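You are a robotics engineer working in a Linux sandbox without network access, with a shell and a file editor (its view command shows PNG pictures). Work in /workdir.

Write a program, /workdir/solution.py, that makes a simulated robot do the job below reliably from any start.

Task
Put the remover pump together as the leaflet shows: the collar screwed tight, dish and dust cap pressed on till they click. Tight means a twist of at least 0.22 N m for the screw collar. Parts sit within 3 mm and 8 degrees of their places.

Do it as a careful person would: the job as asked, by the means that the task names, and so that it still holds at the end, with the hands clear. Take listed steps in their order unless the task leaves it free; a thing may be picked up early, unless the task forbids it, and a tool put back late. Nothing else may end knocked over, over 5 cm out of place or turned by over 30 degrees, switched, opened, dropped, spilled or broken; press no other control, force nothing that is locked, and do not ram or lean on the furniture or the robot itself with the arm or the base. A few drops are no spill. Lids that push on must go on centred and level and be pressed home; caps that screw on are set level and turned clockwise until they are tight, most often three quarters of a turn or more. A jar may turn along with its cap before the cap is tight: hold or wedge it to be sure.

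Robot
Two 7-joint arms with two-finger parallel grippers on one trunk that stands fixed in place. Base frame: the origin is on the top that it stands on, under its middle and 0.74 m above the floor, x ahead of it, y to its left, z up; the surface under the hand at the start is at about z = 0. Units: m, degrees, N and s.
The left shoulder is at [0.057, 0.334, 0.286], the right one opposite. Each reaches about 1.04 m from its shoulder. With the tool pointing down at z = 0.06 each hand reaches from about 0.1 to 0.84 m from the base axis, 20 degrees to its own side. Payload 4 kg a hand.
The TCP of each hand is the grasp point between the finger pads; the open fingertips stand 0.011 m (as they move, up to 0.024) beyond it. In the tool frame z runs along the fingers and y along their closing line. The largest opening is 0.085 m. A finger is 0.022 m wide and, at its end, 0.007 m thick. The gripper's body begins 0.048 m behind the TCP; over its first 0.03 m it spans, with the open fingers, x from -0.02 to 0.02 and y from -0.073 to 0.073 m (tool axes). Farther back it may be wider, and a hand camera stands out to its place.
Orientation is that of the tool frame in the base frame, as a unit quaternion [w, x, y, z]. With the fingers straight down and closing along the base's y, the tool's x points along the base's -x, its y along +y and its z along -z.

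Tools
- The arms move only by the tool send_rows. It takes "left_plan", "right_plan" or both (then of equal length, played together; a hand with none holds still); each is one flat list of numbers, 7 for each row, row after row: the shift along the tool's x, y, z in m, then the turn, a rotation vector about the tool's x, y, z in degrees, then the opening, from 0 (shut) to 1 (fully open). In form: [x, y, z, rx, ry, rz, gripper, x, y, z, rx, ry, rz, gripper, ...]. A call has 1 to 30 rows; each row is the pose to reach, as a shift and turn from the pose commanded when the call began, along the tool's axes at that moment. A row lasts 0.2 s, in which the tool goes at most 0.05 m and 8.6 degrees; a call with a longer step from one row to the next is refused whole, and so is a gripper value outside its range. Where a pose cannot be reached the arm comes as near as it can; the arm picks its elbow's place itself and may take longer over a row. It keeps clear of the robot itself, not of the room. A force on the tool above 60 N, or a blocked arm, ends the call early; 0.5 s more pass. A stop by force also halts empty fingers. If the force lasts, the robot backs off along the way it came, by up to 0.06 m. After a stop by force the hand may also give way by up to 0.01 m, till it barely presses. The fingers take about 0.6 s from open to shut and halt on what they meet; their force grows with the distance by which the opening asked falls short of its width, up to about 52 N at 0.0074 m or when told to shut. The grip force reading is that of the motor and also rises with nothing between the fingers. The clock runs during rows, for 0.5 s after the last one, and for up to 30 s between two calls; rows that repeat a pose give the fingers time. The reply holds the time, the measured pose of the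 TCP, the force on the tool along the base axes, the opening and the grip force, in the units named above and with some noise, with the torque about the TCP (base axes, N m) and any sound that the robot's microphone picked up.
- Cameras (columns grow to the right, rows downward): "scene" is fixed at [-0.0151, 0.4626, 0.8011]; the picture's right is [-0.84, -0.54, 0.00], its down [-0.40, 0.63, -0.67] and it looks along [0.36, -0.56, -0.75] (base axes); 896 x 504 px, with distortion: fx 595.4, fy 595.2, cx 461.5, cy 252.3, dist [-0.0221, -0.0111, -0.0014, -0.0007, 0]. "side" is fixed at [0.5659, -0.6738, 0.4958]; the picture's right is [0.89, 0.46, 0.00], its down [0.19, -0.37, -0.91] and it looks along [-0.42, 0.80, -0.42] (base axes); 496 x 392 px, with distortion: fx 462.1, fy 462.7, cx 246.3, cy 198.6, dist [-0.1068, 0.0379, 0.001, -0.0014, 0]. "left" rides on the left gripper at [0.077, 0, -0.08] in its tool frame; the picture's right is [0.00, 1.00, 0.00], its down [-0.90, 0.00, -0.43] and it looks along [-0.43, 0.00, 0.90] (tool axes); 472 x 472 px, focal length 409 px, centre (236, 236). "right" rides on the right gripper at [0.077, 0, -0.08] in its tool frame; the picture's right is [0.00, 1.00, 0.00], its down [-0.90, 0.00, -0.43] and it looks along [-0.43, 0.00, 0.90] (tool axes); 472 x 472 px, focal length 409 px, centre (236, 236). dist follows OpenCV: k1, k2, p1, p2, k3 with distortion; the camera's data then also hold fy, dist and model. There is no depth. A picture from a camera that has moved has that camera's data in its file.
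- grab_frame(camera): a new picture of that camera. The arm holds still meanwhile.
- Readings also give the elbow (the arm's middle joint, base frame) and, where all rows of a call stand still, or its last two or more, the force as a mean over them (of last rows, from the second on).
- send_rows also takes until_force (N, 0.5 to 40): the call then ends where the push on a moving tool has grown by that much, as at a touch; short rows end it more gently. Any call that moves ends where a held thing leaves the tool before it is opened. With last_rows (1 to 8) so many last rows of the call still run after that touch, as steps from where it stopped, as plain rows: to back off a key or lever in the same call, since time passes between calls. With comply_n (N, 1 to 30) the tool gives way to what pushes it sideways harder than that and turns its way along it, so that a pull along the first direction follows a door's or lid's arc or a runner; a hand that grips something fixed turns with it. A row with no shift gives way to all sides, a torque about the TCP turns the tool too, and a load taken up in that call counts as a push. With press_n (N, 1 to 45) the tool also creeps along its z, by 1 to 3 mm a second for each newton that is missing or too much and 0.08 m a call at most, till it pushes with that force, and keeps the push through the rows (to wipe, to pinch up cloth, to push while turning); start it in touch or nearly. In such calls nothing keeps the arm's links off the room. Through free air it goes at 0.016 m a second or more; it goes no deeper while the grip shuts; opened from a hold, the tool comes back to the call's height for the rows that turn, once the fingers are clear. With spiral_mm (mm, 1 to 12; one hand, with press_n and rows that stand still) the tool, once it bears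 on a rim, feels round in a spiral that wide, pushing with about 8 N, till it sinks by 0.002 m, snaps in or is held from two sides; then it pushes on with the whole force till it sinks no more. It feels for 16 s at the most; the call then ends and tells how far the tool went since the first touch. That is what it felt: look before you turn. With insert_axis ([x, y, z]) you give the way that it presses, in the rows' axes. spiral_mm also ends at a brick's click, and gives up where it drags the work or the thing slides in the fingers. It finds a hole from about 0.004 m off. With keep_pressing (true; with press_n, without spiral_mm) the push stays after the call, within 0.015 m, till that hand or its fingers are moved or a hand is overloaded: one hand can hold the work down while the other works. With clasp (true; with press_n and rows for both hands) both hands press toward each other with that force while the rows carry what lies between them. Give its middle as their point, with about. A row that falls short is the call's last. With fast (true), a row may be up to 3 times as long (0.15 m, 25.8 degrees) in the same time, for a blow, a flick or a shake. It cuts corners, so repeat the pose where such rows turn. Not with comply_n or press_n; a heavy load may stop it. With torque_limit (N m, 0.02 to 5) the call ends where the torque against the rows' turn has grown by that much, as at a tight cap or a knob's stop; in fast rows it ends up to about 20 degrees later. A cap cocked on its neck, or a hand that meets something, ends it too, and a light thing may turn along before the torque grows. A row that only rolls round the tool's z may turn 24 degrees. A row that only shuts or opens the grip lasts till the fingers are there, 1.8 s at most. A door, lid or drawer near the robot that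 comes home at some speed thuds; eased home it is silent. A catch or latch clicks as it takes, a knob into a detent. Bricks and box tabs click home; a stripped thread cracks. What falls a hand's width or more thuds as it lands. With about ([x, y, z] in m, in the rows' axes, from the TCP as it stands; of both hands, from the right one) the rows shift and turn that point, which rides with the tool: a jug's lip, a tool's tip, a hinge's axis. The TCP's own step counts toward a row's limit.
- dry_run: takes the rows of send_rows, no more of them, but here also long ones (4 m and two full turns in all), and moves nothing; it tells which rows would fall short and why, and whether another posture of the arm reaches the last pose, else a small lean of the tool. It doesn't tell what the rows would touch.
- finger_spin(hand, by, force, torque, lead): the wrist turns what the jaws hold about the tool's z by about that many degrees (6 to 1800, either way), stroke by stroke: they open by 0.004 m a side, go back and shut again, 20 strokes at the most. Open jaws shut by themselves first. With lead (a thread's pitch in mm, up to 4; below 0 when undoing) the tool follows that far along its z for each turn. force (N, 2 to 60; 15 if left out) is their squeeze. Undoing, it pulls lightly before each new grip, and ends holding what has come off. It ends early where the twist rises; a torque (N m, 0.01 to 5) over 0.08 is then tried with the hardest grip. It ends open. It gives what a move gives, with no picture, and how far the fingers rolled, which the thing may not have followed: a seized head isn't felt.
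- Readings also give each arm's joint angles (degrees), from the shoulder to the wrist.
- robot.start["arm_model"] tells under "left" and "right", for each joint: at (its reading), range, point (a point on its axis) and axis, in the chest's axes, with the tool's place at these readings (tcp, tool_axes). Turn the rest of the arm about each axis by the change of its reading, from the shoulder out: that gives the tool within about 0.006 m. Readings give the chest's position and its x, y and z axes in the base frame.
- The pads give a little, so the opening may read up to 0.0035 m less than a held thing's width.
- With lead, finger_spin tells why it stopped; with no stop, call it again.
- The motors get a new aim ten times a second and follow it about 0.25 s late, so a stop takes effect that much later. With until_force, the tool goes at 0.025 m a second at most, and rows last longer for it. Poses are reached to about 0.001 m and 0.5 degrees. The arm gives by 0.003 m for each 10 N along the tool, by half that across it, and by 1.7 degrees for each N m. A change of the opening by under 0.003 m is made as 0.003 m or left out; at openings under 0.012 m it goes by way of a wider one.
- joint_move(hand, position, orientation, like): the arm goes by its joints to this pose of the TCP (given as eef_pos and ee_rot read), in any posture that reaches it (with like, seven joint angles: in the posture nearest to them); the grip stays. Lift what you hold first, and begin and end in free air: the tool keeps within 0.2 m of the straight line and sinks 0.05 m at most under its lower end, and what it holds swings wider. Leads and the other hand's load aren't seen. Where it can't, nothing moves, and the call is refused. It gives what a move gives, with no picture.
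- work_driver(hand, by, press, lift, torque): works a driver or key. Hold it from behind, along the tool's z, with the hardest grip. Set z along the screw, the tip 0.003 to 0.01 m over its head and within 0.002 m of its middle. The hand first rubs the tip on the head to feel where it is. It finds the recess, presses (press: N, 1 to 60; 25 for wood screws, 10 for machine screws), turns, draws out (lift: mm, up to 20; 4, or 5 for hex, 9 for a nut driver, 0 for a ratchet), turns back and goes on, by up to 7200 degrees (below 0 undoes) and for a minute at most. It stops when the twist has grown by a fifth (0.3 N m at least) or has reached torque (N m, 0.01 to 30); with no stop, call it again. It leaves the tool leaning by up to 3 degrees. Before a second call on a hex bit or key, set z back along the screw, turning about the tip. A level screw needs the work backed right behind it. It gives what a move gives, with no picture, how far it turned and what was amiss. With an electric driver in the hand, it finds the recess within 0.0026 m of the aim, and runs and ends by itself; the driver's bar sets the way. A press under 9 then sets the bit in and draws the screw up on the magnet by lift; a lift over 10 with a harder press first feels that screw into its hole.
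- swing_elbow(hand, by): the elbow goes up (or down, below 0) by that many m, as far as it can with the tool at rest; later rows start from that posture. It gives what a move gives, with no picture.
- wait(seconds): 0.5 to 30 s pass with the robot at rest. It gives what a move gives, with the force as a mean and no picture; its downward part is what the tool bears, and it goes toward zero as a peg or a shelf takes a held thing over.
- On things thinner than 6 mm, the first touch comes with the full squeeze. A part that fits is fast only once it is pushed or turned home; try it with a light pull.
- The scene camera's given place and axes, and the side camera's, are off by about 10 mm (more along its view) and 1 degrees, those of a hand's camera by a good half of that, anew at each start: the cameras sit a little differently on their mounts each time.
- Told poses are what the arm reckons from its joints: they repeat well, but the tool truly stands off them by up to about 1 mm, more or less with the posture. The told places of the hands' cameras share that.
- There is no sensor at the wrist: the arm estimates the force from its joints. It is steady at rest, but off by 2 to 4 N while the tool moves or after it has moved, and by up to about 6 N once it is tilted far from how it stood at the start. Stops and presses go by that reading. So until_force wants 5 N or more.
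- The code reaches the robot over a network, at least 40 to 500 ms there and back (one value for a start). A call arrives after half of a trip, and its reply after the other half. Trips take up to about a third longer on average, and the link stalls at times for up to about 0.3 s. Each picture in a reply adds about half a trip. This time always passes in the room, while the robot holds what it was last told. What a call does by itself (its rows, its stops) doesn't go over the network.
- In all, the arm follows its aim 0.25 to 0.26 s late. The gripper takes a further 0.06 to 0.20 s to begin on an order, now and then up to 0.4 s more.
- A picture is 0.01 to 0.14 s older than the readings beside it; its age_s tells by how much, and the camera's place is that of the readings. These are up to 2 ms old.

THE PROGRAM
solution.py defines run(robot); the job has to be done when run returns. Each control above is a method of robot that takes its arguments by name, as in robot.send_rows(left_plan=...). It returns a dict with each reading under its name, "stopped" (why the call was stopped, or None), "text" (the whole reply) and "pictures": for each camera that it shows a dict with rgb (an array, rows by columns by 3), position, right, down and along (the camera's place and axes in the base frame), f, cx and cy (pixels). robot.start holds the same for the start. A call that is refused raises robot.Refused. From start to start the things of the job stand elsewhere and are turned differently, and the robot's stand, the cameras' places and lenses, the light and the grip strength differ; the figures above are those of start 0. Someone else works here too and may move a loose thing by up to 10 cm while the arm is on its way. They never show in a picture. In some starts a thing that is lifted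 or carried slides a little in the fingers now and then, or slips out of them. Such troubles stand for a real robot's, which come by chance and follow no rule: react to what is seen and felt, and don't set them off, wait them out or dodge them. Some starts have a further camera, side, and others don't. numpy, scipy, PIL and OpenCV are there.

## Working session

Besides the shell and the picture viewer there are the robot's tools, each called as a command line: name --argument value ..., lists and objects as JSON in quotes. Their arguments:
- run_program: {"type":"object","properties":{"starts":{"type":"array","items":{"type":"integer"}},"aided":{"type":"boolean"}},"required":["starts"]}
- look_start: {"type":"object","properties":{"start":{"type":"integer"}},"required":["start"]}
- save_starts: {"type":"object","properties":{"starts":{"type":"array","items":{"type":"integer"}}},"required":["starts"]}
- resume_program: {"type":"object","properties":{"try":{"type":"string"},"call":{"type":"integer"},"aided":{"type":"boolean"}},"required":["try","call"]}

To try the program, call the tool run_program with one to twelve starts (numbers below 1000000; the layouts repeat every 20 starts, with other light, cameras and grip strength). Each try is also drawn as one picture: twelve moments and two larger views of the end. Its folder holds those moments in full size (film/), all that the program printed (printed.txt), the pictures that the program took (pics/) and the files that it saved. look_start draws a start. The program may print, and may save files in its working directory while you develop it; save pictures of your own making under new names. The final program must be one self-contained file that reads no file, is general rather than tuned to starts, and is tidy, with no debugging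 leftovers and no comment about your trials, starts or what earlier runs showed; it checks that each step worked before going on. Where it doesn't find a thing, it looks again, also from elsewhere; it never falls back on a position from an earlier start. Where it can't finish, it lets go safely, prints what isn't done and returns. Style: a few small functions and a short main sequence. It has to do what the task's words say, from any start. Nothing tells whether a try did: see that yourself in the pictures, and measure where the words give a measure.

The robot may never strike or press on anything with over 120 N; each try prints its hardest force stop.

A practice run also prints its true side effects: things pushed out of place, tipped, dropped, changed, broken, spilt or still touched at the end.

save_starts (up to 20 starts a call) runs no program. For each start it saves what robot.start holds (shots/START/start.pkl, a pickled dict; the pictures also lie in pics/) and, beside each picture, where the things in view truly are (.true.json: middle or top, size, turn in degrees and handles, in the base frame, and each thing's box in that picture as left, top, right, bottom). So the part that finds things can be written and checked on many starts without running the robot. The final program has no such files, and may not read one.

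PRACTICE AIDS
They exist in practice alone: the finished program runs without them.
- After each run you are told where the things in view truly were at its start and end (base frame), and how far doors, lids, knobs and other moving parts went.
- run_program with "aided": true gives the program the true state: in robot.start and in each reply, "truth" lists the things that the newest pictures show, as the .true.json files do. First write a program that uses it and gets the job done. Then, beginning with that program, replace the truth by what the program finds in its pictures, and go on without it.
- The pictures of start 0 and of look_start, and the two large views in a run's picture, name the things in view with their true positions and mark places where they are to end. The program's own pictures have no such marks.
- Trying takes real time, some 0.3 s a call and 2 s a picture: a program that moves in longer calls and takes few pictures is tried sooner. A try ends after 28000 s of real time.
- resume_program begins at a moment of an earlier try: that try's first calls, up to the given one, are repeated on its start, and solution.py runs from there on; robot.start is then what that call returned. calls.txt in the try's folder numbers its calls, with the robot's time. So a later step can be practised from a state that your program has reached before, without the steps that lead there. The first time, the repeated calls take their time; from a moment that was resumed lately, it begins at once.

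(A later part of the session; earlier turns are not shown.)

run_program --starts '[410,411,412,413,414,415,416,417,418,419]'

```text
start 410: the program ran to its end; ended at 484 s after 293 calls; force stops 0; side effects: none; picture: runs/083_start410/film.png
truly, at the start (base frame, m): neck seal middle [0.211, 0.048, 0.02], turned -91.0 degrees; pump barrel middle [0.34, 0.114, 0.019], turned 94.0 degrees; coil spring middle [0.382, -0.18, 0.014], turned 11.0 degrees; pump plunger middle [0.213, 0.128, 0.026], turned -91.0 degrees; screw collar middle [0.289, -0.139, 0.025], turned -91.0 degrees; pump dish middle [0.329, -0.277, 0.015], turned -64.0 degrees; dust cap middle [0.379, -0.121, 0.02], turned -80.0 degrees; remover pump leaflet middle [0.52, -0.047, 0.133], turned -91.0 degrees; pump bottle middle [0.29, -0.044, 0.051], turned -91.0 degrees; ribbon reel middle [0.54, -0.368, 0.015], turned -1.0 degrees; small work board middle [0.25, -0.043, 0.037], turned -91.0 degrees; ribbon reel middle [0.498, -0.497, 0.015], turned -1.0 degrees; wrapping paper pack middle [0.547, 0.382, 0.016], turned -88.0 degrees
truly, at the end (base frame, m): neck seal middle [0.292, -0.045, 0.09], turned -100.0 degrees; pump barrel middle [0.292, -0.045, 0.06], turned -173.0 degrees; coil spring middle [0.292, -0.045, 0.08], turned 15.0 degrees; pump plunger middle [0.292, -0.045, 0.11], turned -96.0 degrees; screw collar middle [0.292, -0.045, 0.092], turned -105.0 degrees; pump dish middle [0.292, -0.045, 0.125], turned -64.0 degrees; dust cap middle [0.292, -0.045, 0.117], turned -80.0 degrees; purple shorts middle [0.243, 0.506, 0.038], its own corners (two of the hem, then the upper outer ends) [[0.231, 0.461, 0.005], [0.362, 0.468, 0.005], [0.362,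 0.572, 0.01], [0.214, 0.6, 0.006]], the middle of its top edge [0.319, 0.525, 0.005], 18% lying open; washing tub middle [0.264, 0.512, 0.043], turned -1.0 degrees; hand towel middle [0.221, -0.937, 0.15], its own corners [[0.092, -1.152, 0.142], [0.1, -1.151, 0.148], [0.105, -1.154, 0.154], [0.098, -1.136, 0.16]], 26% lying open; ribbon reel middle [0.498, -0.497, 0.015], turned -1.0 degrees
The pump is assembled.

start 411: the program ran to its end; ended at 493 s after 295 calls; force stops 0; side effects: none; picture: runs/083_start411/film.png
truly, at the start (base frame, m): neck seal middle [0.233, 0.181, 0.02], turned -88.0 degrees; pump barrel middle [0.398, 0.291, 0.011], turned -15.0 degrees; coil spring middle [0.297, 0.16, 0.024], turned -119.0 degrees; pump plunger middle [0.344, 0.32, 0.026], turned -100.0 degrees; screw collar middle [0.382, -0.023, 0.021], turned 134.0 degrees; pump dish middle [0.234, 0.027, 0.018], turned 82.0 degrees; dust cap middle [0.292, -0.112, 0.03], turned -119.0 degrees; wrapping paper pack middle [0.552, 0.532, 0.016], turned -85.0 degrees; pump bottle middle [0.316, 0.094, 0.051], turned -88.0 degrees; remover pump leaflet middle [0.546, 0.101, 0.133], turned -88.0 degrees; small work board middle [0.276, 0.092, 0.037], turned -88.0 degrees; ribbon reel middle [0.582, -0.218, 0.015], turned 2.0 degrees; purple shorts middle [0.242, 0.64, 0.038], its own corners (two of the hem, then the upper outer ends) [[0.233, 0.594, 0.005], [0.364, 0.608, 0.005], [0.358, 0.712, 0.01], [0.209, 0.733, 0.006]], the middle of its top edge [0.317, 0.663, 0.005], 18% lying open; washing tub middle [0.263, 0.647, 0.043], turned 2.0 degrees
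truly, at the end (base frame, m): neck seal middle [0.321, 0.094, 0.09], turned -96.0 degrees; pump barrel middle [0.322, 0.094, 0.06], turned 0.0 degrees; coil spring middle [0.322, 0.095, 0.08], turned -131.0 degrees; pump plunger middle [0.322, 0.094, 0.11], turned -97.0 degrees; screw collar middle [0.322, 0.094, 0.092], turned 121.0 degrees; pump dish middle [0.322, 0.094, 0.125], turned 86.0 degrees; dust cap middle [0.322, 0.094, 0.117], turned -119.0 degrees; hand towel middle [0.291, -0.802, 0.15], its own corners [[0.172, -1.023, 0.142], [0.18, -1.022, 0.148], [0.185, -1.024, 0.154], [0.177, -1.006, 0.16]], 26% lying open; purple shorts middle [0.242, 0.64, 0.038], its own corners (two of the hem, then the upper outer ends) [[0.233, 0.594, 0.005], [0.364, 0.608, 0.005], [0.358, 0.712, 0.01], [0.209, 0.733, 0.006]], the middle of its top edge [0.317, 0.663, 0.005], 18% lying open; washing tub middle [0.263, 0.647, 0.043], turned 2.0 degrees; wrapping paper pack middle [0.552, 0.532, 0.016], turned -85.0 degrees
The pump is assembled.

start 412: the program ran to its end; ended at 557 s after 309 calls; force stops 0; side effects: none; picture: runs/083_start412/film.png
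truly, at the start (base frame, m): neck seal middle [0.246, 0.009, 0.02], turned -96.0 degrees; pump barrel middle [0.377, -0.006, 0.016], turned 106.0 degrees; coil spring middle [0.291, 0.054, 0.024], turned 152.0 degrees; pump plunger middle [0.261, 0.16, 0.016], turned -170.0 degrees; screw collar middle [0.325, -0.166, 0.025], turned 83.0 degrees; pump dish middle [0.242, -0.06, 0.018], turned -167.0 degrees; dust cap middle [0.385, -0.21, 0.02], turned -15.0 degrees; remover pump leaflet middle [0.545, -0.123, 0.133], turned -96.0 degrees; pump bottle middle [0.316, -0.089, 0.051], turned -96.0 degrees; small work board middle [0.276, -0.085, 0.037], turned -96.0 degrees; ribbon reel middle [0.533, -0.436, 0.015], turned -6.0 degrees
truly, at the end (base frame, m): neck seal middle [0.324, -0.098, 0.09], turned -101.0 degrees; pump barrel middle [0.324, -0.098, 0.06], turned 168.0 degrees; coil spring middle [0.324, -0.097, 0.08], turned 136.0 degrees; pump plunger middle [0.324, -0.097, 0.11], turned 172.0 degrees; screw collar middle [0.324, -0.098, 0.092], turned 67.0 degrees; pump dish middle [0.324, -0.097, 0.125], turned -165.0 degrees; dust cap middle [0.324, -0.098, 0.117], turned -20.0 degrees; purple shorts middle [0.322, 0.462, 0.038], its own corners (two of the hem, then the upper outer ends) [[0.306, 0.418, 0.005], [0.437, 0.413, 0.005], [0.447, 0.516, 0.01], [0.303, 0.558, 0.006]], the middle of its top edge [0.4, 0.474, 0.005], 18% lying open; washing tub middle [0.343, 0.466, 0.043], turned -6.0 degrees; ribbon reel middle [0.478, -0.561, 0.015], turned -6.0 degrees; hand towel middle [0.16, -0.972, 0.15], its own corners [[0.01, -1.173, 0.142], [0.019, -1.173, 0.148], [0.023, -1.176, 0.154], [0.018, -1.157, 0.16]], 26% lying open; ribbon reel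 middle [0.533, -0.436, 0.015], turned -6.0 degrees
The pump is assembled.

start 413: the program ran to its end; ended at 551 s after 314 calls; force stops 0; side effects: none; picture: runs/083_start413/film.png
truly, at the start (base frame, m): neck seal middle [0.183, 0.057, 0.02], turned -96.0 degrees; pump barrel middle [0.289, 0.026, 0.019], turned -59.0 degrees; coil spring middle [0.202, -0.026, 0.024], turned 18.0 degrees; pump plunger middle [0.21, 0.221, 0.016], turned -134.0 degrees; screw collar middle [0.299, -0.132, 0.024], turned 151.0 degrees; pump dish middle [0.225, -0.3, 0.008], turned -2.0 degrees; dust cap middle [0.207, -0.164, 0.03], turned -162.0 degrees; remover pump leaflet middle [0.462, -0.06, 0.133], turned -101.0 degrees; ribbon reel middle [0.475, -0.385, 0.015], turned -6.0 degrees; ribbon reel middle [0.423, -0.51, 0.015], turned -6.0 degrees; pump bottle middle [0.254, -0.04, 0.051], turned -96.0 degrees; small work board middle [0.214, -0.036, 0.037], turned -96.0 degrees; wrapping paper pack middle [0.546, 0.362, 0.016], turned -93.0 degrees
truly, at the end (base frame, m): neck seal middle [0.257, -0.035, 0.09], turned -98.0 degrees; pump barrel middle [0.258, -0.034, 0.06], turned 146.0 degrees; coil spring middle [0.258, -0.033, 0.08], turned 11.0 degrees; pump plunger middle [0.257, -0.034, 0.11], turned -123.0 degrees; screw collar middle [0.257, -0.034, 0.092], turned 137.0 degrees; dust cap middle [0.257, -0.034, 0.117], turned -162.0 degrees; purple shorts middle [0.254, 0.511, 0.038], its own corners (two of the hem, then the upper outer ends) [[0.239, 0.467, 0.005], [0.37, 0.463, 0.005], [0.378, 0.567, 0.01], [0.234, 0.607, 0.006]], the middle of its top edge [0.331, 0.524, 0.005], 18% lying open; washing tub middle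 [0.275, 0.515, 0.043], turned -6.0 degrees; ribbon reel middle [0.423, -0.51, 0.015], turned -6.0 degrees; hand towel middle [0.109, -0.925, 0.15], its own corners [[-0.038, -1.128, 0.142], [-0.03, -1.128, 0.148], [-0.025, -1.131, 0.154], [-0.031, -1.112, 0.16]], 26% lying open
Trouble with the barrel: the fingers missed it
The pump is assembled.

start 414: the program ran to its end; ended at 911 s after 475 calls; force stops 0; side effects: none; picture: runs/083_start414/film.png
truly, at the start (base frame, m): neck seal middle [0.241, 0.093, 0.02], turned -91.0 degrees; pump barrel middle [0.406, 0.161, 0.011], turned 12.0 degrees; coil spring middle [0.369, 0.205, 0.024], turned 166.0 degrees; pump plunger middle [0.278, 0.269, 0.016], turned 33.0 degrees; screw collar middle [0.397, -0.003, 0.015], turned 102.0 degrees; pump dish middle [0.302, -0.224, 0.018], turned 166.0 degrees; dust cap middle [0.347, -0.159, 0.03], turned -170.0 degrees; pump bottle middle [0.319, 0.001, 0.051], turned -91.0 degrees; remover pump leaflet middle [0.549, -0.004, 0.133], turned -91.0 degrees; small work board middle [0.279, 0.002, 0.037], turned -91.0 degrees; wrapping paper pack middle [0.579, 0.425, 0.016], turned -88.0 degrees
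truly, at the end (base frame, m): neck seal middle [0.321, 0.008, 0.09], turned -95.0 degrees; pump barrel middle [0.32, 0.009, 0.06], turned 28.0 degrees; coil spring middle [0.32, 0.008, 0.08], turned 148.0 degrees; pump plunger middle [0.321, 0.009, 0.11], turned 20.0 degrees; screw collar middle [0.321, 0.008, 0.092], turned 86.0 degrees; pump dish middle [0.321, 0.009, 0.125], turned -74.0 degrees; dust cap middle [0.321, 0.008, 0.117], turned -177.0 degrees; purple shorts middle [0.276, 0.551, 0.038], its own corners (two of the hem, then the upper outer ends) [[0.264, 0.506, 0.005], [0.395, 0.512, 0.005], [0.396, 0.616, 0.01], [0.248, 0.645, 0.006]], the middle of its top edge [0.352, 0.569, 0.005], 18% lying open; washing tub middle [0.297, 0.557, 0.043], turned -1.0 degrees; hand towel middle [0.243, -0.892, 0.15], its own corners [[0.112, -1.106, 0.142], [0.121, -1.105, 0.148], [0.125, -1.108, 0.154], [0.118, -1.09, 0.16]], 26% lying open; ribbon reel middle [0.524, -0.454, 0.015], turned -1.0 degrees
Trouble with the seal: the pictures of the board and the bottle do not agree
Trouble with the collar: it did not land on its seat
Trouble with the collar: it did not land on its seat
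Trouble with the collar: it is not where it was
Trouble with the dish: it slipped out of the fingers
The pump is assembled.

start 415: the program ran to its end; ended at 490 s after 295 calls; force stops 0; side effects: none; picture: runs/083_start415/film.png
truly, at the start (base frame, m): neck seal middle [0.284, 0.163, 0.02], turned -92.0 degrees; pump barrel middle [0.418, 0.241, 0.015], turned 123.0 degrees; coil spring middle [0.326, -0.027, 0.024], turned 59.0 degrees; pump plunger middle [0.346, 0.296, 0.026], turned -108.0 degrees; screw collar middle [0.434, 0.034, 0.015], turned 35.0 degrees; pump dish middle [0.351, -0.191, 0.008], turned 111.0 degrees; dust cap middle [0.289, -0.13, 0.03], turned 4.0 degrees; remover pump leaflet middle [0.59, 0.064, 0.133], turned -92.0 degrees; pump bottle middle [0.361, 0.071, 0.051], turned -92.0 degrees; ribbon reel middle [0.605, -0.257, 0.015], turned -2.0 degrees; small work board middle [0.321, 0.072, 0.037], turned -92.0 degrees; wrapping paper pack middle [0.624, 0.493, 0.016], turned -89.0 degrees; ribbon reel middle [0.561, -0.386, 0.015], turned -2.0 degrees
truly, at the end (base frame, m): neck seal middle [0.369, 0.069, 0.09], turned -94.0 degrees; pump barrel middle [0.369, 0.069, 0.06], turned -7.0 degrees; coil spring middle [0.37, 0.068, 0.08], turned 64.0 degrees; pump plunger middle [0.37, 0.069, 0.11], turned -106.0 degrees; screw collar middle [0.369, 0.068, 0.092], turned 22.0 degrees; pump dish middle [0.37, 0.069, 0.125], turned 110.0 degrees; dust cap middle [0.369, 0.068, 0.117], turned 4.0 degrees; hand towel middle [0.277, -0.821, 0.15], its own corners [[0.144, -1.034, 0.142], [0.152, -1.033, 0.148], [0.157, -1.036, 0.154], [0.15, -1.018, 0.16]], 26% lying open; purple shorts middle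 [0.323, 0.621, 0.038], its own corners (two of the hem, then the upper outer ends) [[0.31, 0.576, 0.005], [0.441, 0.581, 0.005], [0.443, 0.685, 0.01], [0.296, 0.715, 0.006]], the middle of its top edge [0.399, 0.639, 0.005], 18% lying open; washing tub middle [0.343, 0.627, 0.043], turned -2.0 degrees
The pump is assembled.

start 416: the program ran to its end; ended at 471 s after 275 calls; force stops 0; side effects: none; picture: runs/083_start416/film.png
truly, at the start (base frame, m): neck seal middle [0.251, 0.131, 0.02], turned -88.0 degrees; pump barrel middle [0.387, -0.142, 0.019], turned -31.0 degrees; coil spring middle [0.283, 0.008, 0.024], turned 13.0 degrees; pump plunger middle [0.279, 0.307, 0.016], turned -84.0 degrees; screw collar middle [0.396, -0.022, 0.022], turned 111.0 degrees; pump dish middle [0.256, -0.049, 0.018], turned -88.0 degrees; dust cap middle [0.297, -0.177, 0.03], turned 95.0 degrees; pump bottle middle [0.334, 0.044, 0.051], turned -88.0 degrees; remover pump leaflet middle [0.554, 0.106, 0.133], turned -86.0 degrees; small work board middle [0.294, 0.043, 0.037], turned -88.0 degrees; ribbon reel middle [0.602, -0.265, 0.015], turned 2.0 degrees; ribbon reel middle [0.567, -0.397, 0.015], turned 2.0 degrees
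truly, at the end (base frame, m): neck seal middle [0.335, 0.051, 0.09], turned -94.0 degrees; pump barrel middle [0.335, 0.049, 0.06], turned -147.0 degrees; coil spring middle [0.335, 0.049, 0.08], turned 5.0 degrees; pump plunger middle [0.335, 0.05, 0.11], turned -91.0 degrees; screw collar middle [0.335, 0.05, 0.092], turned 98.0 degrees; pump dish middle [0.335, 0.05, 0.125], turned -83.0 degrees; dust cap middle [0.335, 0.05, 0.117], turned 95.0 degrees; hand towel middle [0.315, -0.852, 0.15], its own corners [[0.198, -1.073, 0.142], [0.206, -1.072, 0.148], [0.211, -1.075, 0.154], [0.203, -1.057, 0.16]], 26% lying open; purple shorts middle [0.257, 0.59, 0.038], its own corners (two of the hem, then the upper outer ends) [[0.248, 0.544, 0.005], [0.378, 0.559, 0.005], [0.372, 0.663, 0.01], [0.223, 0.682, 0.006]], the middle of its top edge [0.331, 0.614, 0.005], 18% lying open; washing tub middle [0.277, 0.597, 0.043], turned 2.0 degrees; wrapping paper pack middle [0.567, 0.484, 0.016], turned -85.0 degrees
The pump is assembled.

start 417: the program ran to its end; ended at 592 s after 352 calls; force stops 0; side effects: none; picture: runs/083_start417/film.png
truly, at the start (base frame, m): neck seal middle [0.188, 0.067, 0.02], turned -95.0 degrees; pump barrel middle [0.341, 0.001, 0.011], turned 148.0 degrees; coil spring middle [0.335, 0.094, 0.007], turned -99.0 degrees; pump plunger middle [0.275, 0.237, 0.006], turned 37.0 degrees; screw collar middle [0.288, -0.115, 0.025], turned -30.0 degrees; pump dish middle [0.165, -0.296, 0.008], turned 81.0 degrees; dust cap middle [0.262, -0.199, 0.03], turned 37.0 degrees; remover pump leaflet middle [0.49, -0.048, 0.133], turned -95.0 degrees; ribbon reel middle [0.489, -0.369, 0.015], turned -5.0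 degrees; pump bottle middle [0.261, -0.03, 0.051], turned -95.0 degrees; ribbon reel middle [0.439, -0.495, 0.015], turned -5.0 degrees; small work board middle [0.221, -0.026, 0.037], turned -95.0 degrees
truly, at the end (base frame, m): neck seal middle [0.265, -0.033, 0.09], turned -99.0 degrees; pump barrel middle [0.265, -0.034, 0.06], turned 98.0 degrees; coil spring middle [0.264, -0.033, 0.08], turned 27.0 degrees; pump plunger middle [0.265, -0.034, 0.11], turned -88.0 degrees; screw collar middle [0.264, -0.033, 0.092], turned -46.0 degrees; pump dish middle [0.265, -0.034, 0.125], turned 83.0 degrees; dust cap middle [0.264, -0.033, 0.117], turned 38.0 degrees; purple shorts middle [0.249, 0.522, 0.038], its own corners (two of the hem, then the upper outer ends) [[0.235, 0.477, 0.005], [0.366, 0.476, 0.005], [0.372, 0.58, 0.01], [0.227, 0.617, 0.006]], the middle of its top edge [0.326, 0.536, 0.005], 18% lying open; washing tub middle [0.27, 0.527, 0.043], turned -5.0 degrees; ribbon reel middle [0.439, -0.495, 0.015], turned -5.0 degrees; hand towel middle [0.134, -0.917, 0.15], its own corners [[-0.009, -1.123, 0.142], [0.0, -1.122, 0.148], [0.004, -1.126, 0.154], [-0.002, -1.107, 0.16]], 26% lying open
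Trouble with the dish: it is not where it was
The pump is assembled.

start 418: the program ran to its end; ended at 525 s after 298 calls; force stops 0; side effects: none; picture: runs/083_start418/film.png
truly, at the start (base frame, m): neck seal middle [0.32, 0.154, 0.02], turned -96.0 degrees; pump barrel middle [0.477, -0.026, 0.011], turned -4.0 degrees; coil spring middle [0.384, -0.092, 0.024], turned 68.0 degrees; pump plunger middle [0.457, 0.276, 0.026], turned -93.0 degrees; screw collar middle [0.387, -0.025, 0.025], turned 41.0 degrees; pump dish middle [0.3, -0.025, 0.018], turned -96.0 degrees; dust cap middle [0.317, -0.142, 0.03], turned -50.0 degrees; pump bottle middle [0.39, 0.057, 0.051], turned -96.0 degrees; remover pump leaflet middle [0.619, 0.033, 0.133], turned -96.0 degrees; small work board middle [0.351, 0.061, 0.037], turned -96.0 degrees; ribbon reel middle [0.612, -0.288, 0.015], turned -6.0 degrees; ribbon reel middle [0.559, -0.413, 0.015], turned -6.0 degrees
truly, at the end (base frame, m): neck seal middle [0.394, 0.068, 0.09], turned -99.0 degrees; pump barrel middle [0.394, 0.068, 0.06], turned -172.0 degrees; pump plunger middle [0.394, 0.067, 0.11], turned -96.0 degrees; screw collar middle [0.394, 0.067, 0.092], turned 29.0 degrees; pump dish middle [0.394, 0.067, 0.125], turned -91.0 degrees; dust cap middle [0.394, 0.067, 0.117], turned -47.0 degrees; hand towel middle [0.245, -0.828, 0.15], its own corners [[0.097, -1.03, 0.142], [0.106, -1.03, 0.148], [0.11, -1.034, 0.154], [0.105, -1.015, 0.16]], 26% lying open; purple shorts middle [0.391, 0.608, 0.038], its own corners (two of the hem, then the upper outer ends) [[0.376, 0.564, 0.005], [0.507, 0.56, 0.005], [0.515, 0.664, 0.01], [0.371, 0.704, 0.006]], the middle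 of its top edge [0.468, 0.621, 0.005], 18% lying open; washing tub middle [0.412, 0.612, 0.043], turned -6.0 degrees
Trouble with the collar: it is not where it was
The pump is assembled.

start 419: the program ran to its end; ended at 551 s after 275 calls; force stops 0; side effects: none; picture: runs/083_start419/film.png
truly, at the start (base frame, m): neck seal middle [0.228, 0.158, 0.02], turned -85.0 degrees; pump barrel middle [0.342, 0.27, 0.02], turned 66.0 degrees; coil spring middle [0.399, 0.036, 0.014], turned 47.0 degrees; pump plunger middle [0.229, 0.203, 0.026], turned 44.0 degrees; screw collar middle [0.315, -0.138, 0.025], turned 106.0 degrees; pump dish middle [0.25, 0.065, 0.018], turned 176.0 degrees; dust cap middle [0.403, -0.063, 0.02], turned -41.0 degrees; remover pump leaflet middle [0.544, 0.098, 0.133], turned -85.0 degrees; ribbon reel middle [0.6, -0.218, 0.015], turned 5.0 degrees; pump bottle middle [0.316, 0.076, 0.051], turned -85.0 degrees; ribbon reel middle [0.572, -0.352, 0.015], turned 5.0 degrees; small work board middle [0.276, 0.072, 0.037], turned -85.0 degrees; wrapping paper pack middle [0.524, 0.528, 0.016], turned -82.0 degrees
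truly, at the end (base frame, m): neck seal middle [0.32, 0.074, 0.09], turned -90.0 degrees; pump barrel middle [0.32, 0.074, 0.06], turned -7.0 degrees; coil spring middle [0.32, 0.073, 0.08], turned 39.0 degrees; pump plunger middle [0.319, 0.074, 0.11], turned 43.0 degrees; screw collar middle [0.32, 0.073, 0.092], turned 91.0 degrees; pump dish middle [0.319, 0.074, 0.125], turned -175.0 degrees; dust cap middle [0.32, 0.073, 0.117], turned -41.0 degrees; hand towel middle [0.345, -0.82, 0.15], its own corners [[0.24, -1.047, 0.142], [0.248, -1.045, 0.148], [0.253, -1.048, 0.154], [0.244, -1.03, 0.16]], 26% lying open; washing tub middle [0.229, 0.625, 0.043], turned 5.0 degrees; wrapping paper pack middle [0.524, 0.528, 0.016], turned -82.0 degrees
The pump is assembled.
```

```bash
cd /workdir && cat dev/pp.py | head -30; for s in 413 414 418; do echo $s; ls runs/083_start$s/pics | grep -v json | tr '\n' ' '; echo; done
```

```text
import sys,glob,cv2,numpy as np
d,cols,sc=sys.argv[1],int(sys.argv[2]),float(sys.argv[3]); ims=[]
for f in sorted(glob.glob(d+'/pics/*_[lr]*.png')):
    n=int(f.split('/')[-1][:3].strip('_')) if False else int(f.split('/')[-1].split('_')[0])
    if len(sys.argv)>4 and not any(int(s.split('-')[0])<=n<=int(s.split('-')[-1]) for s in sys.argv[4:]): continue
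    im=cv2.resize(cv2.imread(f),None,fx=sc,fy=sc,interpolation=cv2.INTER_AREA); cv2.putText(im,f.split('/')[-1][:6],(3,14),0,.5,(0,0,255)); ims.append((n,im))
ims=[i for n,i in sorted(ims,key=lambda t:t[0])]
h,w=ims[0].shape[:2]; M=np.zeros((-(-len(ims)//cols)*h,cols*w,3),np.uint8)
for k,i in enumerate(ims): M[k//cols*h:k//cols*h+h,k%cols*w:k%cols*w+w]=i
cv2.imwrite('/workdir/v/a.png',M)
413
000_left.png 000_right.png 000_scene.png 000_side.png 010_left.png 013_left.png 015_left.png 018_left.png 022_left.png 026_right.png 029_right.png 031_right.png 034_right.png 038_right.png 042_right.png 045_right.png 055_right.png 059_right.png 062_right.png 065_right.png 067_right.png 080_right.png 082_right.png 091_left.png 093_left.png 103_left.png 105_left.png 107_left.png 112_right.png 114_right.png 116_right.png 120_right.png 122_right.png 133_left.png 135_left.png 144_left.png 152_left.png 154_left.png 159_right.png 161_right.png 167_right.png 174_right.png 176_right.png 179_right.png 182_right.png 188_right.png 195_right.png 197_right.png 200_right.png 202_right.png 209_right.png 216_right.png 218_right.png 223_right.png 235_right.png 246_right.png 257_right.png 266_right.png 282_right.png 284_right.png 293_left.png 295_left.png 302_left.png 312_left.png 314_left.png 328_left.png 330_left.png 333_left.png 335_left.png 342_left.png 351_left.png 353_left.png 
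414
000_left.png 000_right.png 000_scene.png 000_side.png 010_left.png 013_left.png 015_left.png 018_left.png 022_left.png 026_right.png 029_right.png 031_right.png 034_right.png 038_right.png 042_left.png 045_left.png 047_left.png 051_right.png 054_right.png 056_right.png 059_right.png 063_right.png 067_right.png 069_right.png 079_right.png 083_right.png 085_right.png 089_right.png 091_right.png 104_right.png 106_right.png 114_left.png 117_left.png 126_right.png 128_right.png 137_right.png 146_right.png 148_right.png 156_left.png 158_left.png 165_left.png 171_left.png 173_left.png 179_right.png 181_right.png 194_right.png 196_right.png 203_right.png 205_right.png 208_right.png 210_right.png 217_right.png 219_right.png 221_right.png 244_right.png 278_left.png 280_left.png 282_left.png 286_right.png 288_right.png 291_right.png 294_right.png 296_right.png 302_left.png 304_left.png 306_left.png 310_right.png 312_right.png 314_right.png 318_right.png 320_right.png 326_right.png 334_right.png 336_right.png 341_right.png 352_right.png 362_right.png 373_right.png 383_right.png 398_right.png 400_right.png 409_left.png 411_left.png 420_left.png 423_left.png 425_left.png 429_right.png 431_right.png 433_right.png 438_left.png 440_left.png 450_right.png 452_right.png 465_right.png 476_right.png 478_right.png 493_right.png 495_right.png 498_right.png 500_right.png 506_right.png 522_right.png 524_right.png 
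418
000_left.png 000_right.png 000_scene.png 000_side.png 010_left.png 013_left.png 015_left.png 018_left.png 022_left.png 026_right.png 029_right.png 031_right.png 034_right.png 038_right.png 042_right.png 045_right.png 055_right.png 059_right.png 062_right.png 065_right.png 067_right.png 081_right.png 084_right.png 087_right.png 090_right.png 100_left.png 103_left.png 112_left.png 120_left.png 122_left.png 125_left.png 128_left.png 134_left.png 137_left.png 139_left.png 145_left.png 147_left.png 151_left.png 153_left.png 160_left.png 162_left.png 168_left.png 171_left.png 174_left.png 176_left.png 182_left.png 184_left.png 186_left.png 191_right.png 193_right.png 195_right.png 198_right.png 201_right.png 207_right.png 215_right.png 217_right.png 222_right.png 233_right.png 245_right.png 256_right.png 267_right.png 282_right.png 284_right.png 287_right.png 289_right.png 296_right.png 306_right.png 308_right.png 311_right.png 314_right.png 320_right.png 331_right.png 333_right.png 
```

```bash
cd /workdir && python3 dev/pp.py runs/083_start413 5 0.6 312-330 351-353 && cp v/a.png v/c413.png && python3 dev/pp.py runs/083_start418 5 0.6 128-153 && python3 dev/pp.py runs/083_start418 5 0.6 139-168 && cp v/a.png v/c418.png && python3 dev/pp.py runs/083_start414 5 0.6 205 217-244 326-336 495 524 && cp v/a.png v/c414.png && python3 -c "
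import cv2,numpy as np
cv2.imwrite('v/check.png',np.vstack([cv2.imread(f'v/c{n}.png') for n in (413,418,414)]))
import glob
ims=[]
for s in range(410,420):
    f=sorted(glob.glob(f'runs/083_start{s}/film/*.png'))[-1]
    im=cv2.resize(cv2.imread(f),(640,360),interpolation=cv2.INTER_AREA); cv2.putText(im,str(s),(4,22),0,.8,(0,0,255),2); ims.append(im)
ims+= [np.zeros_like(ims[0])]*2
cv2.imwrite('v/ends.png',np.vstack([np.hstack(ims[k:k+3]) for k in range(0,12,3)]))
"; cmp solution.py keep/solution_078.py && cmp solution.py runs/083_start419/solution.py && echo final-in-place
```

```text
final-in-place
```

View /workdir/v/check.png

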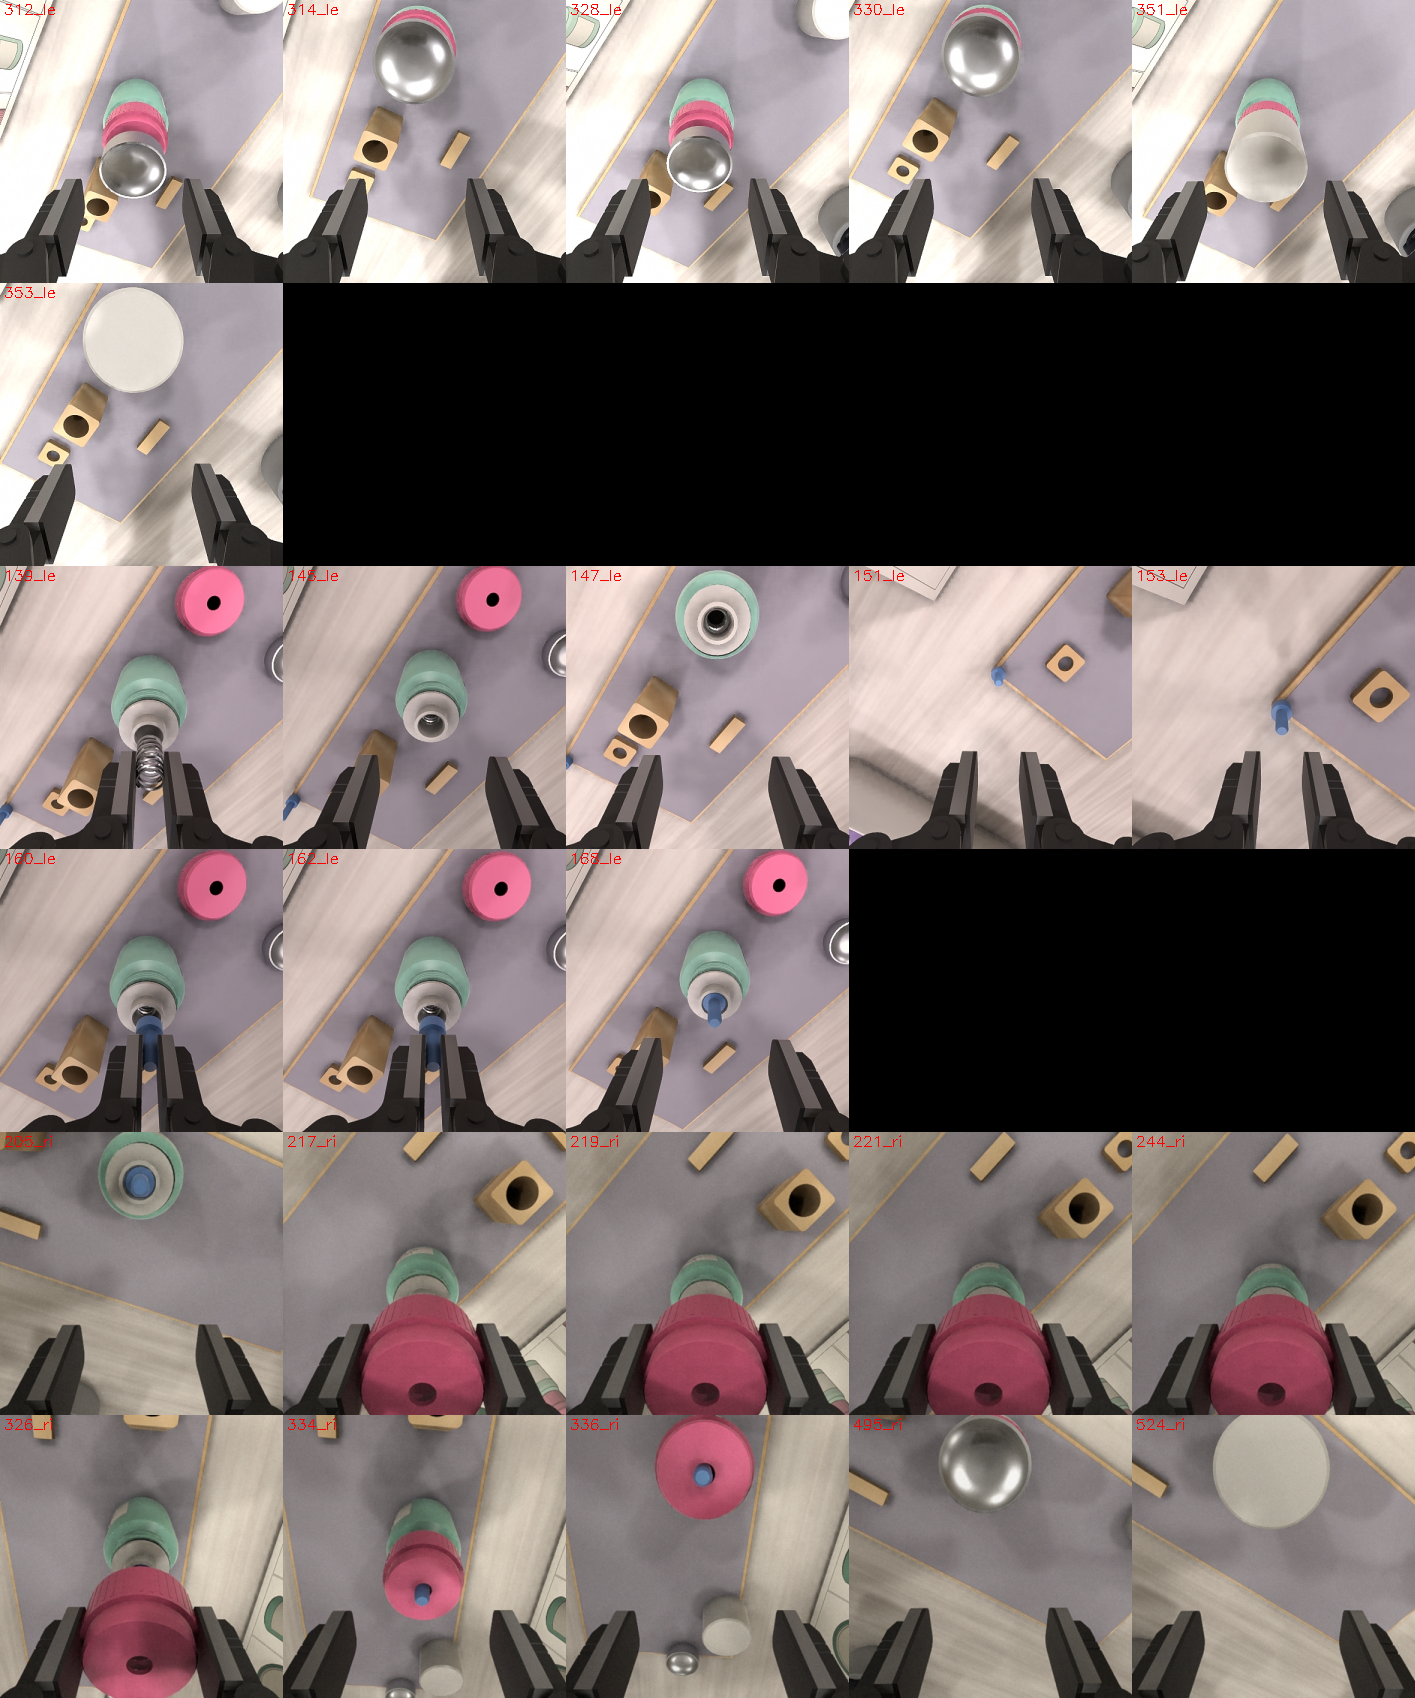

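View /workdir/v/ends.png

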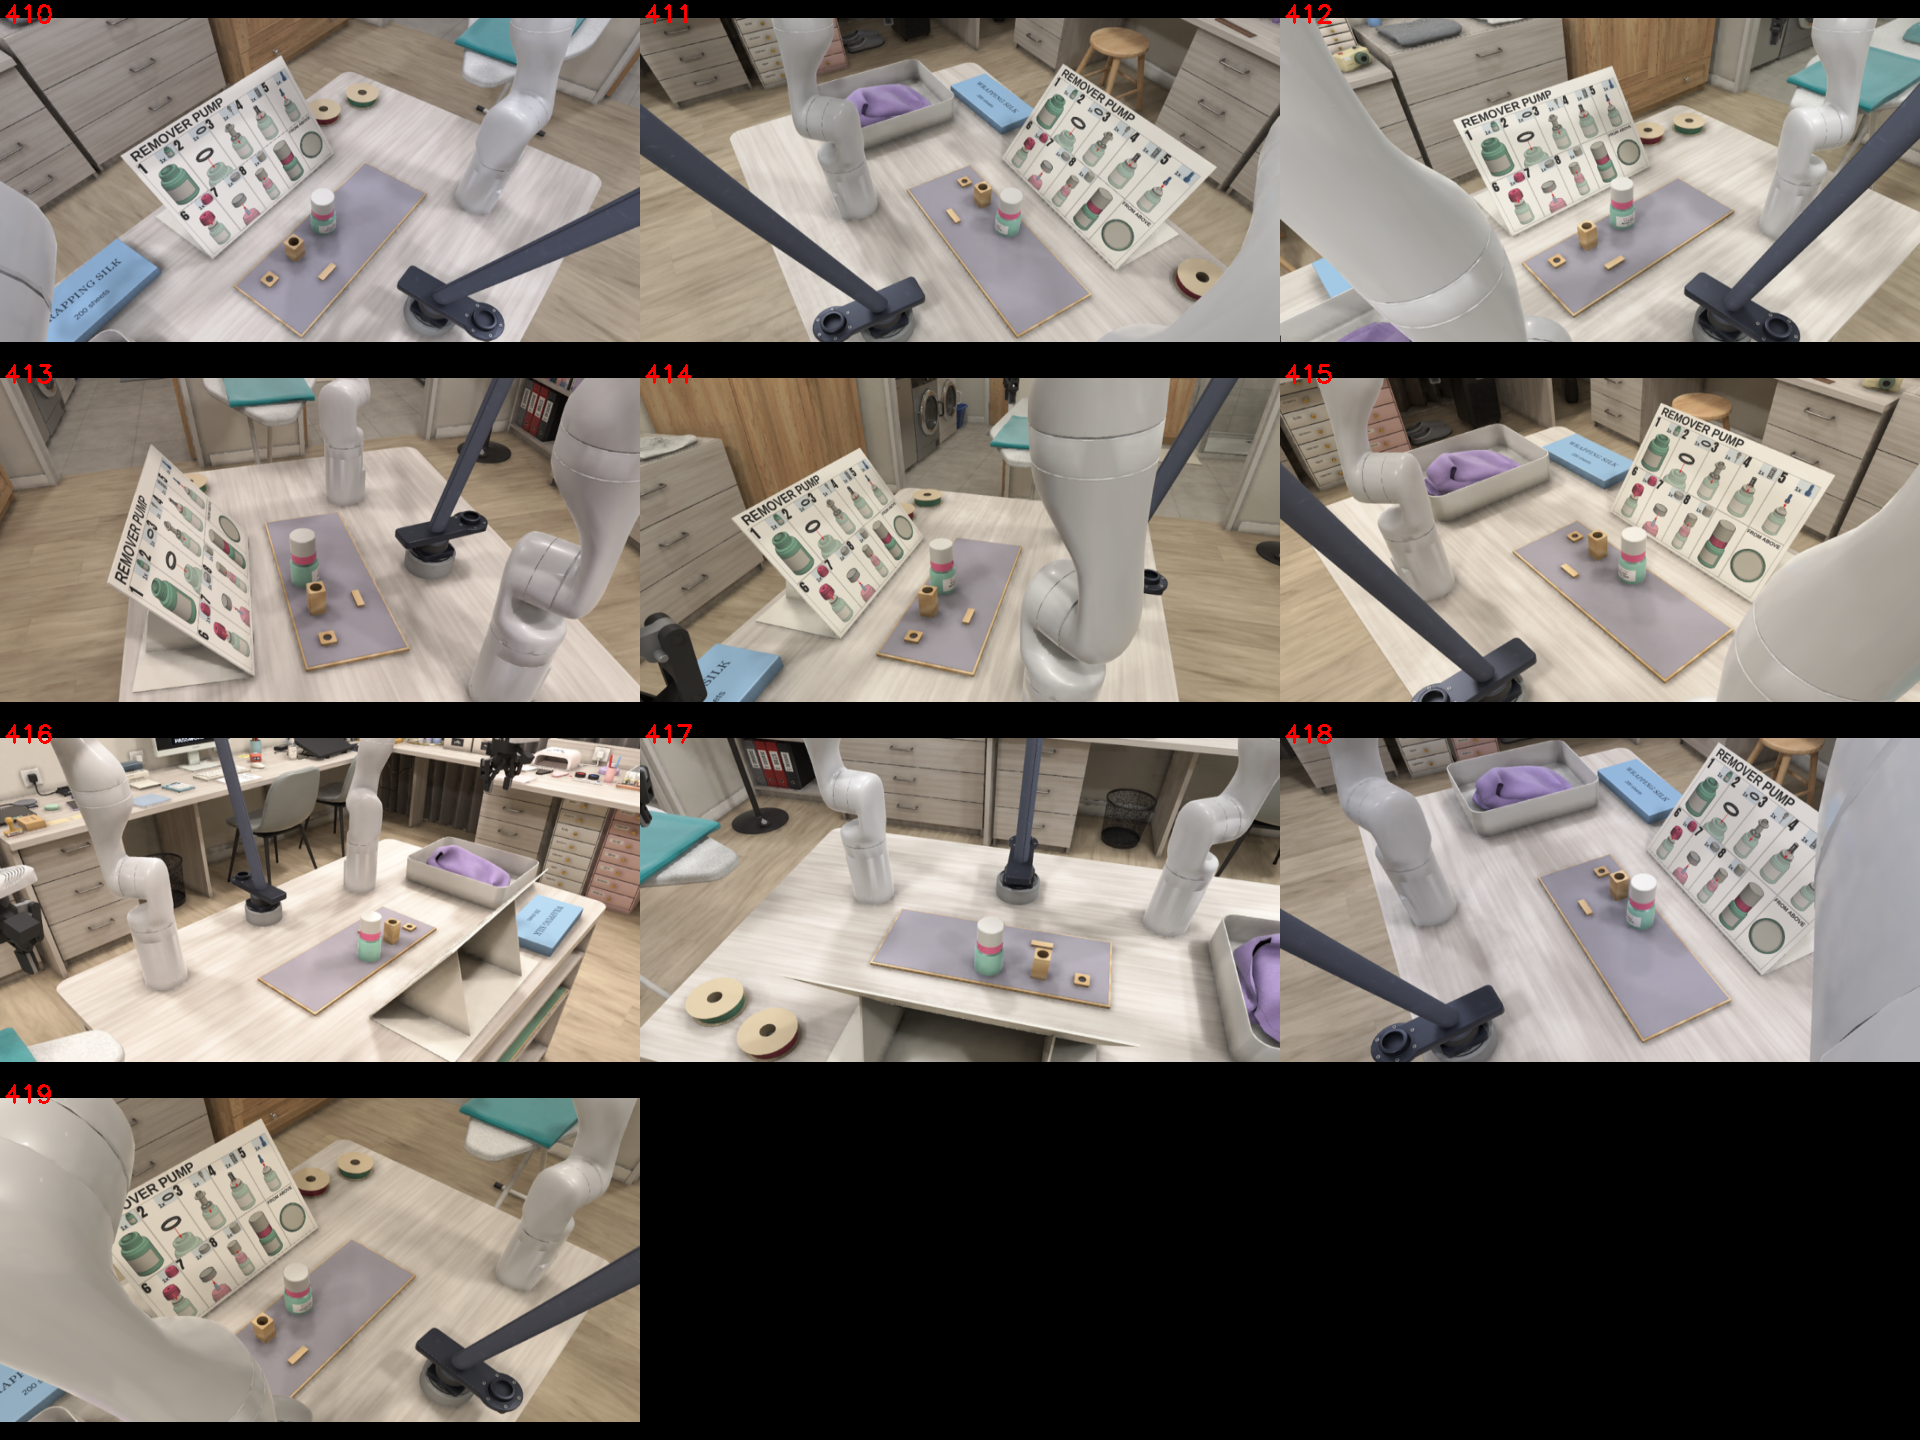

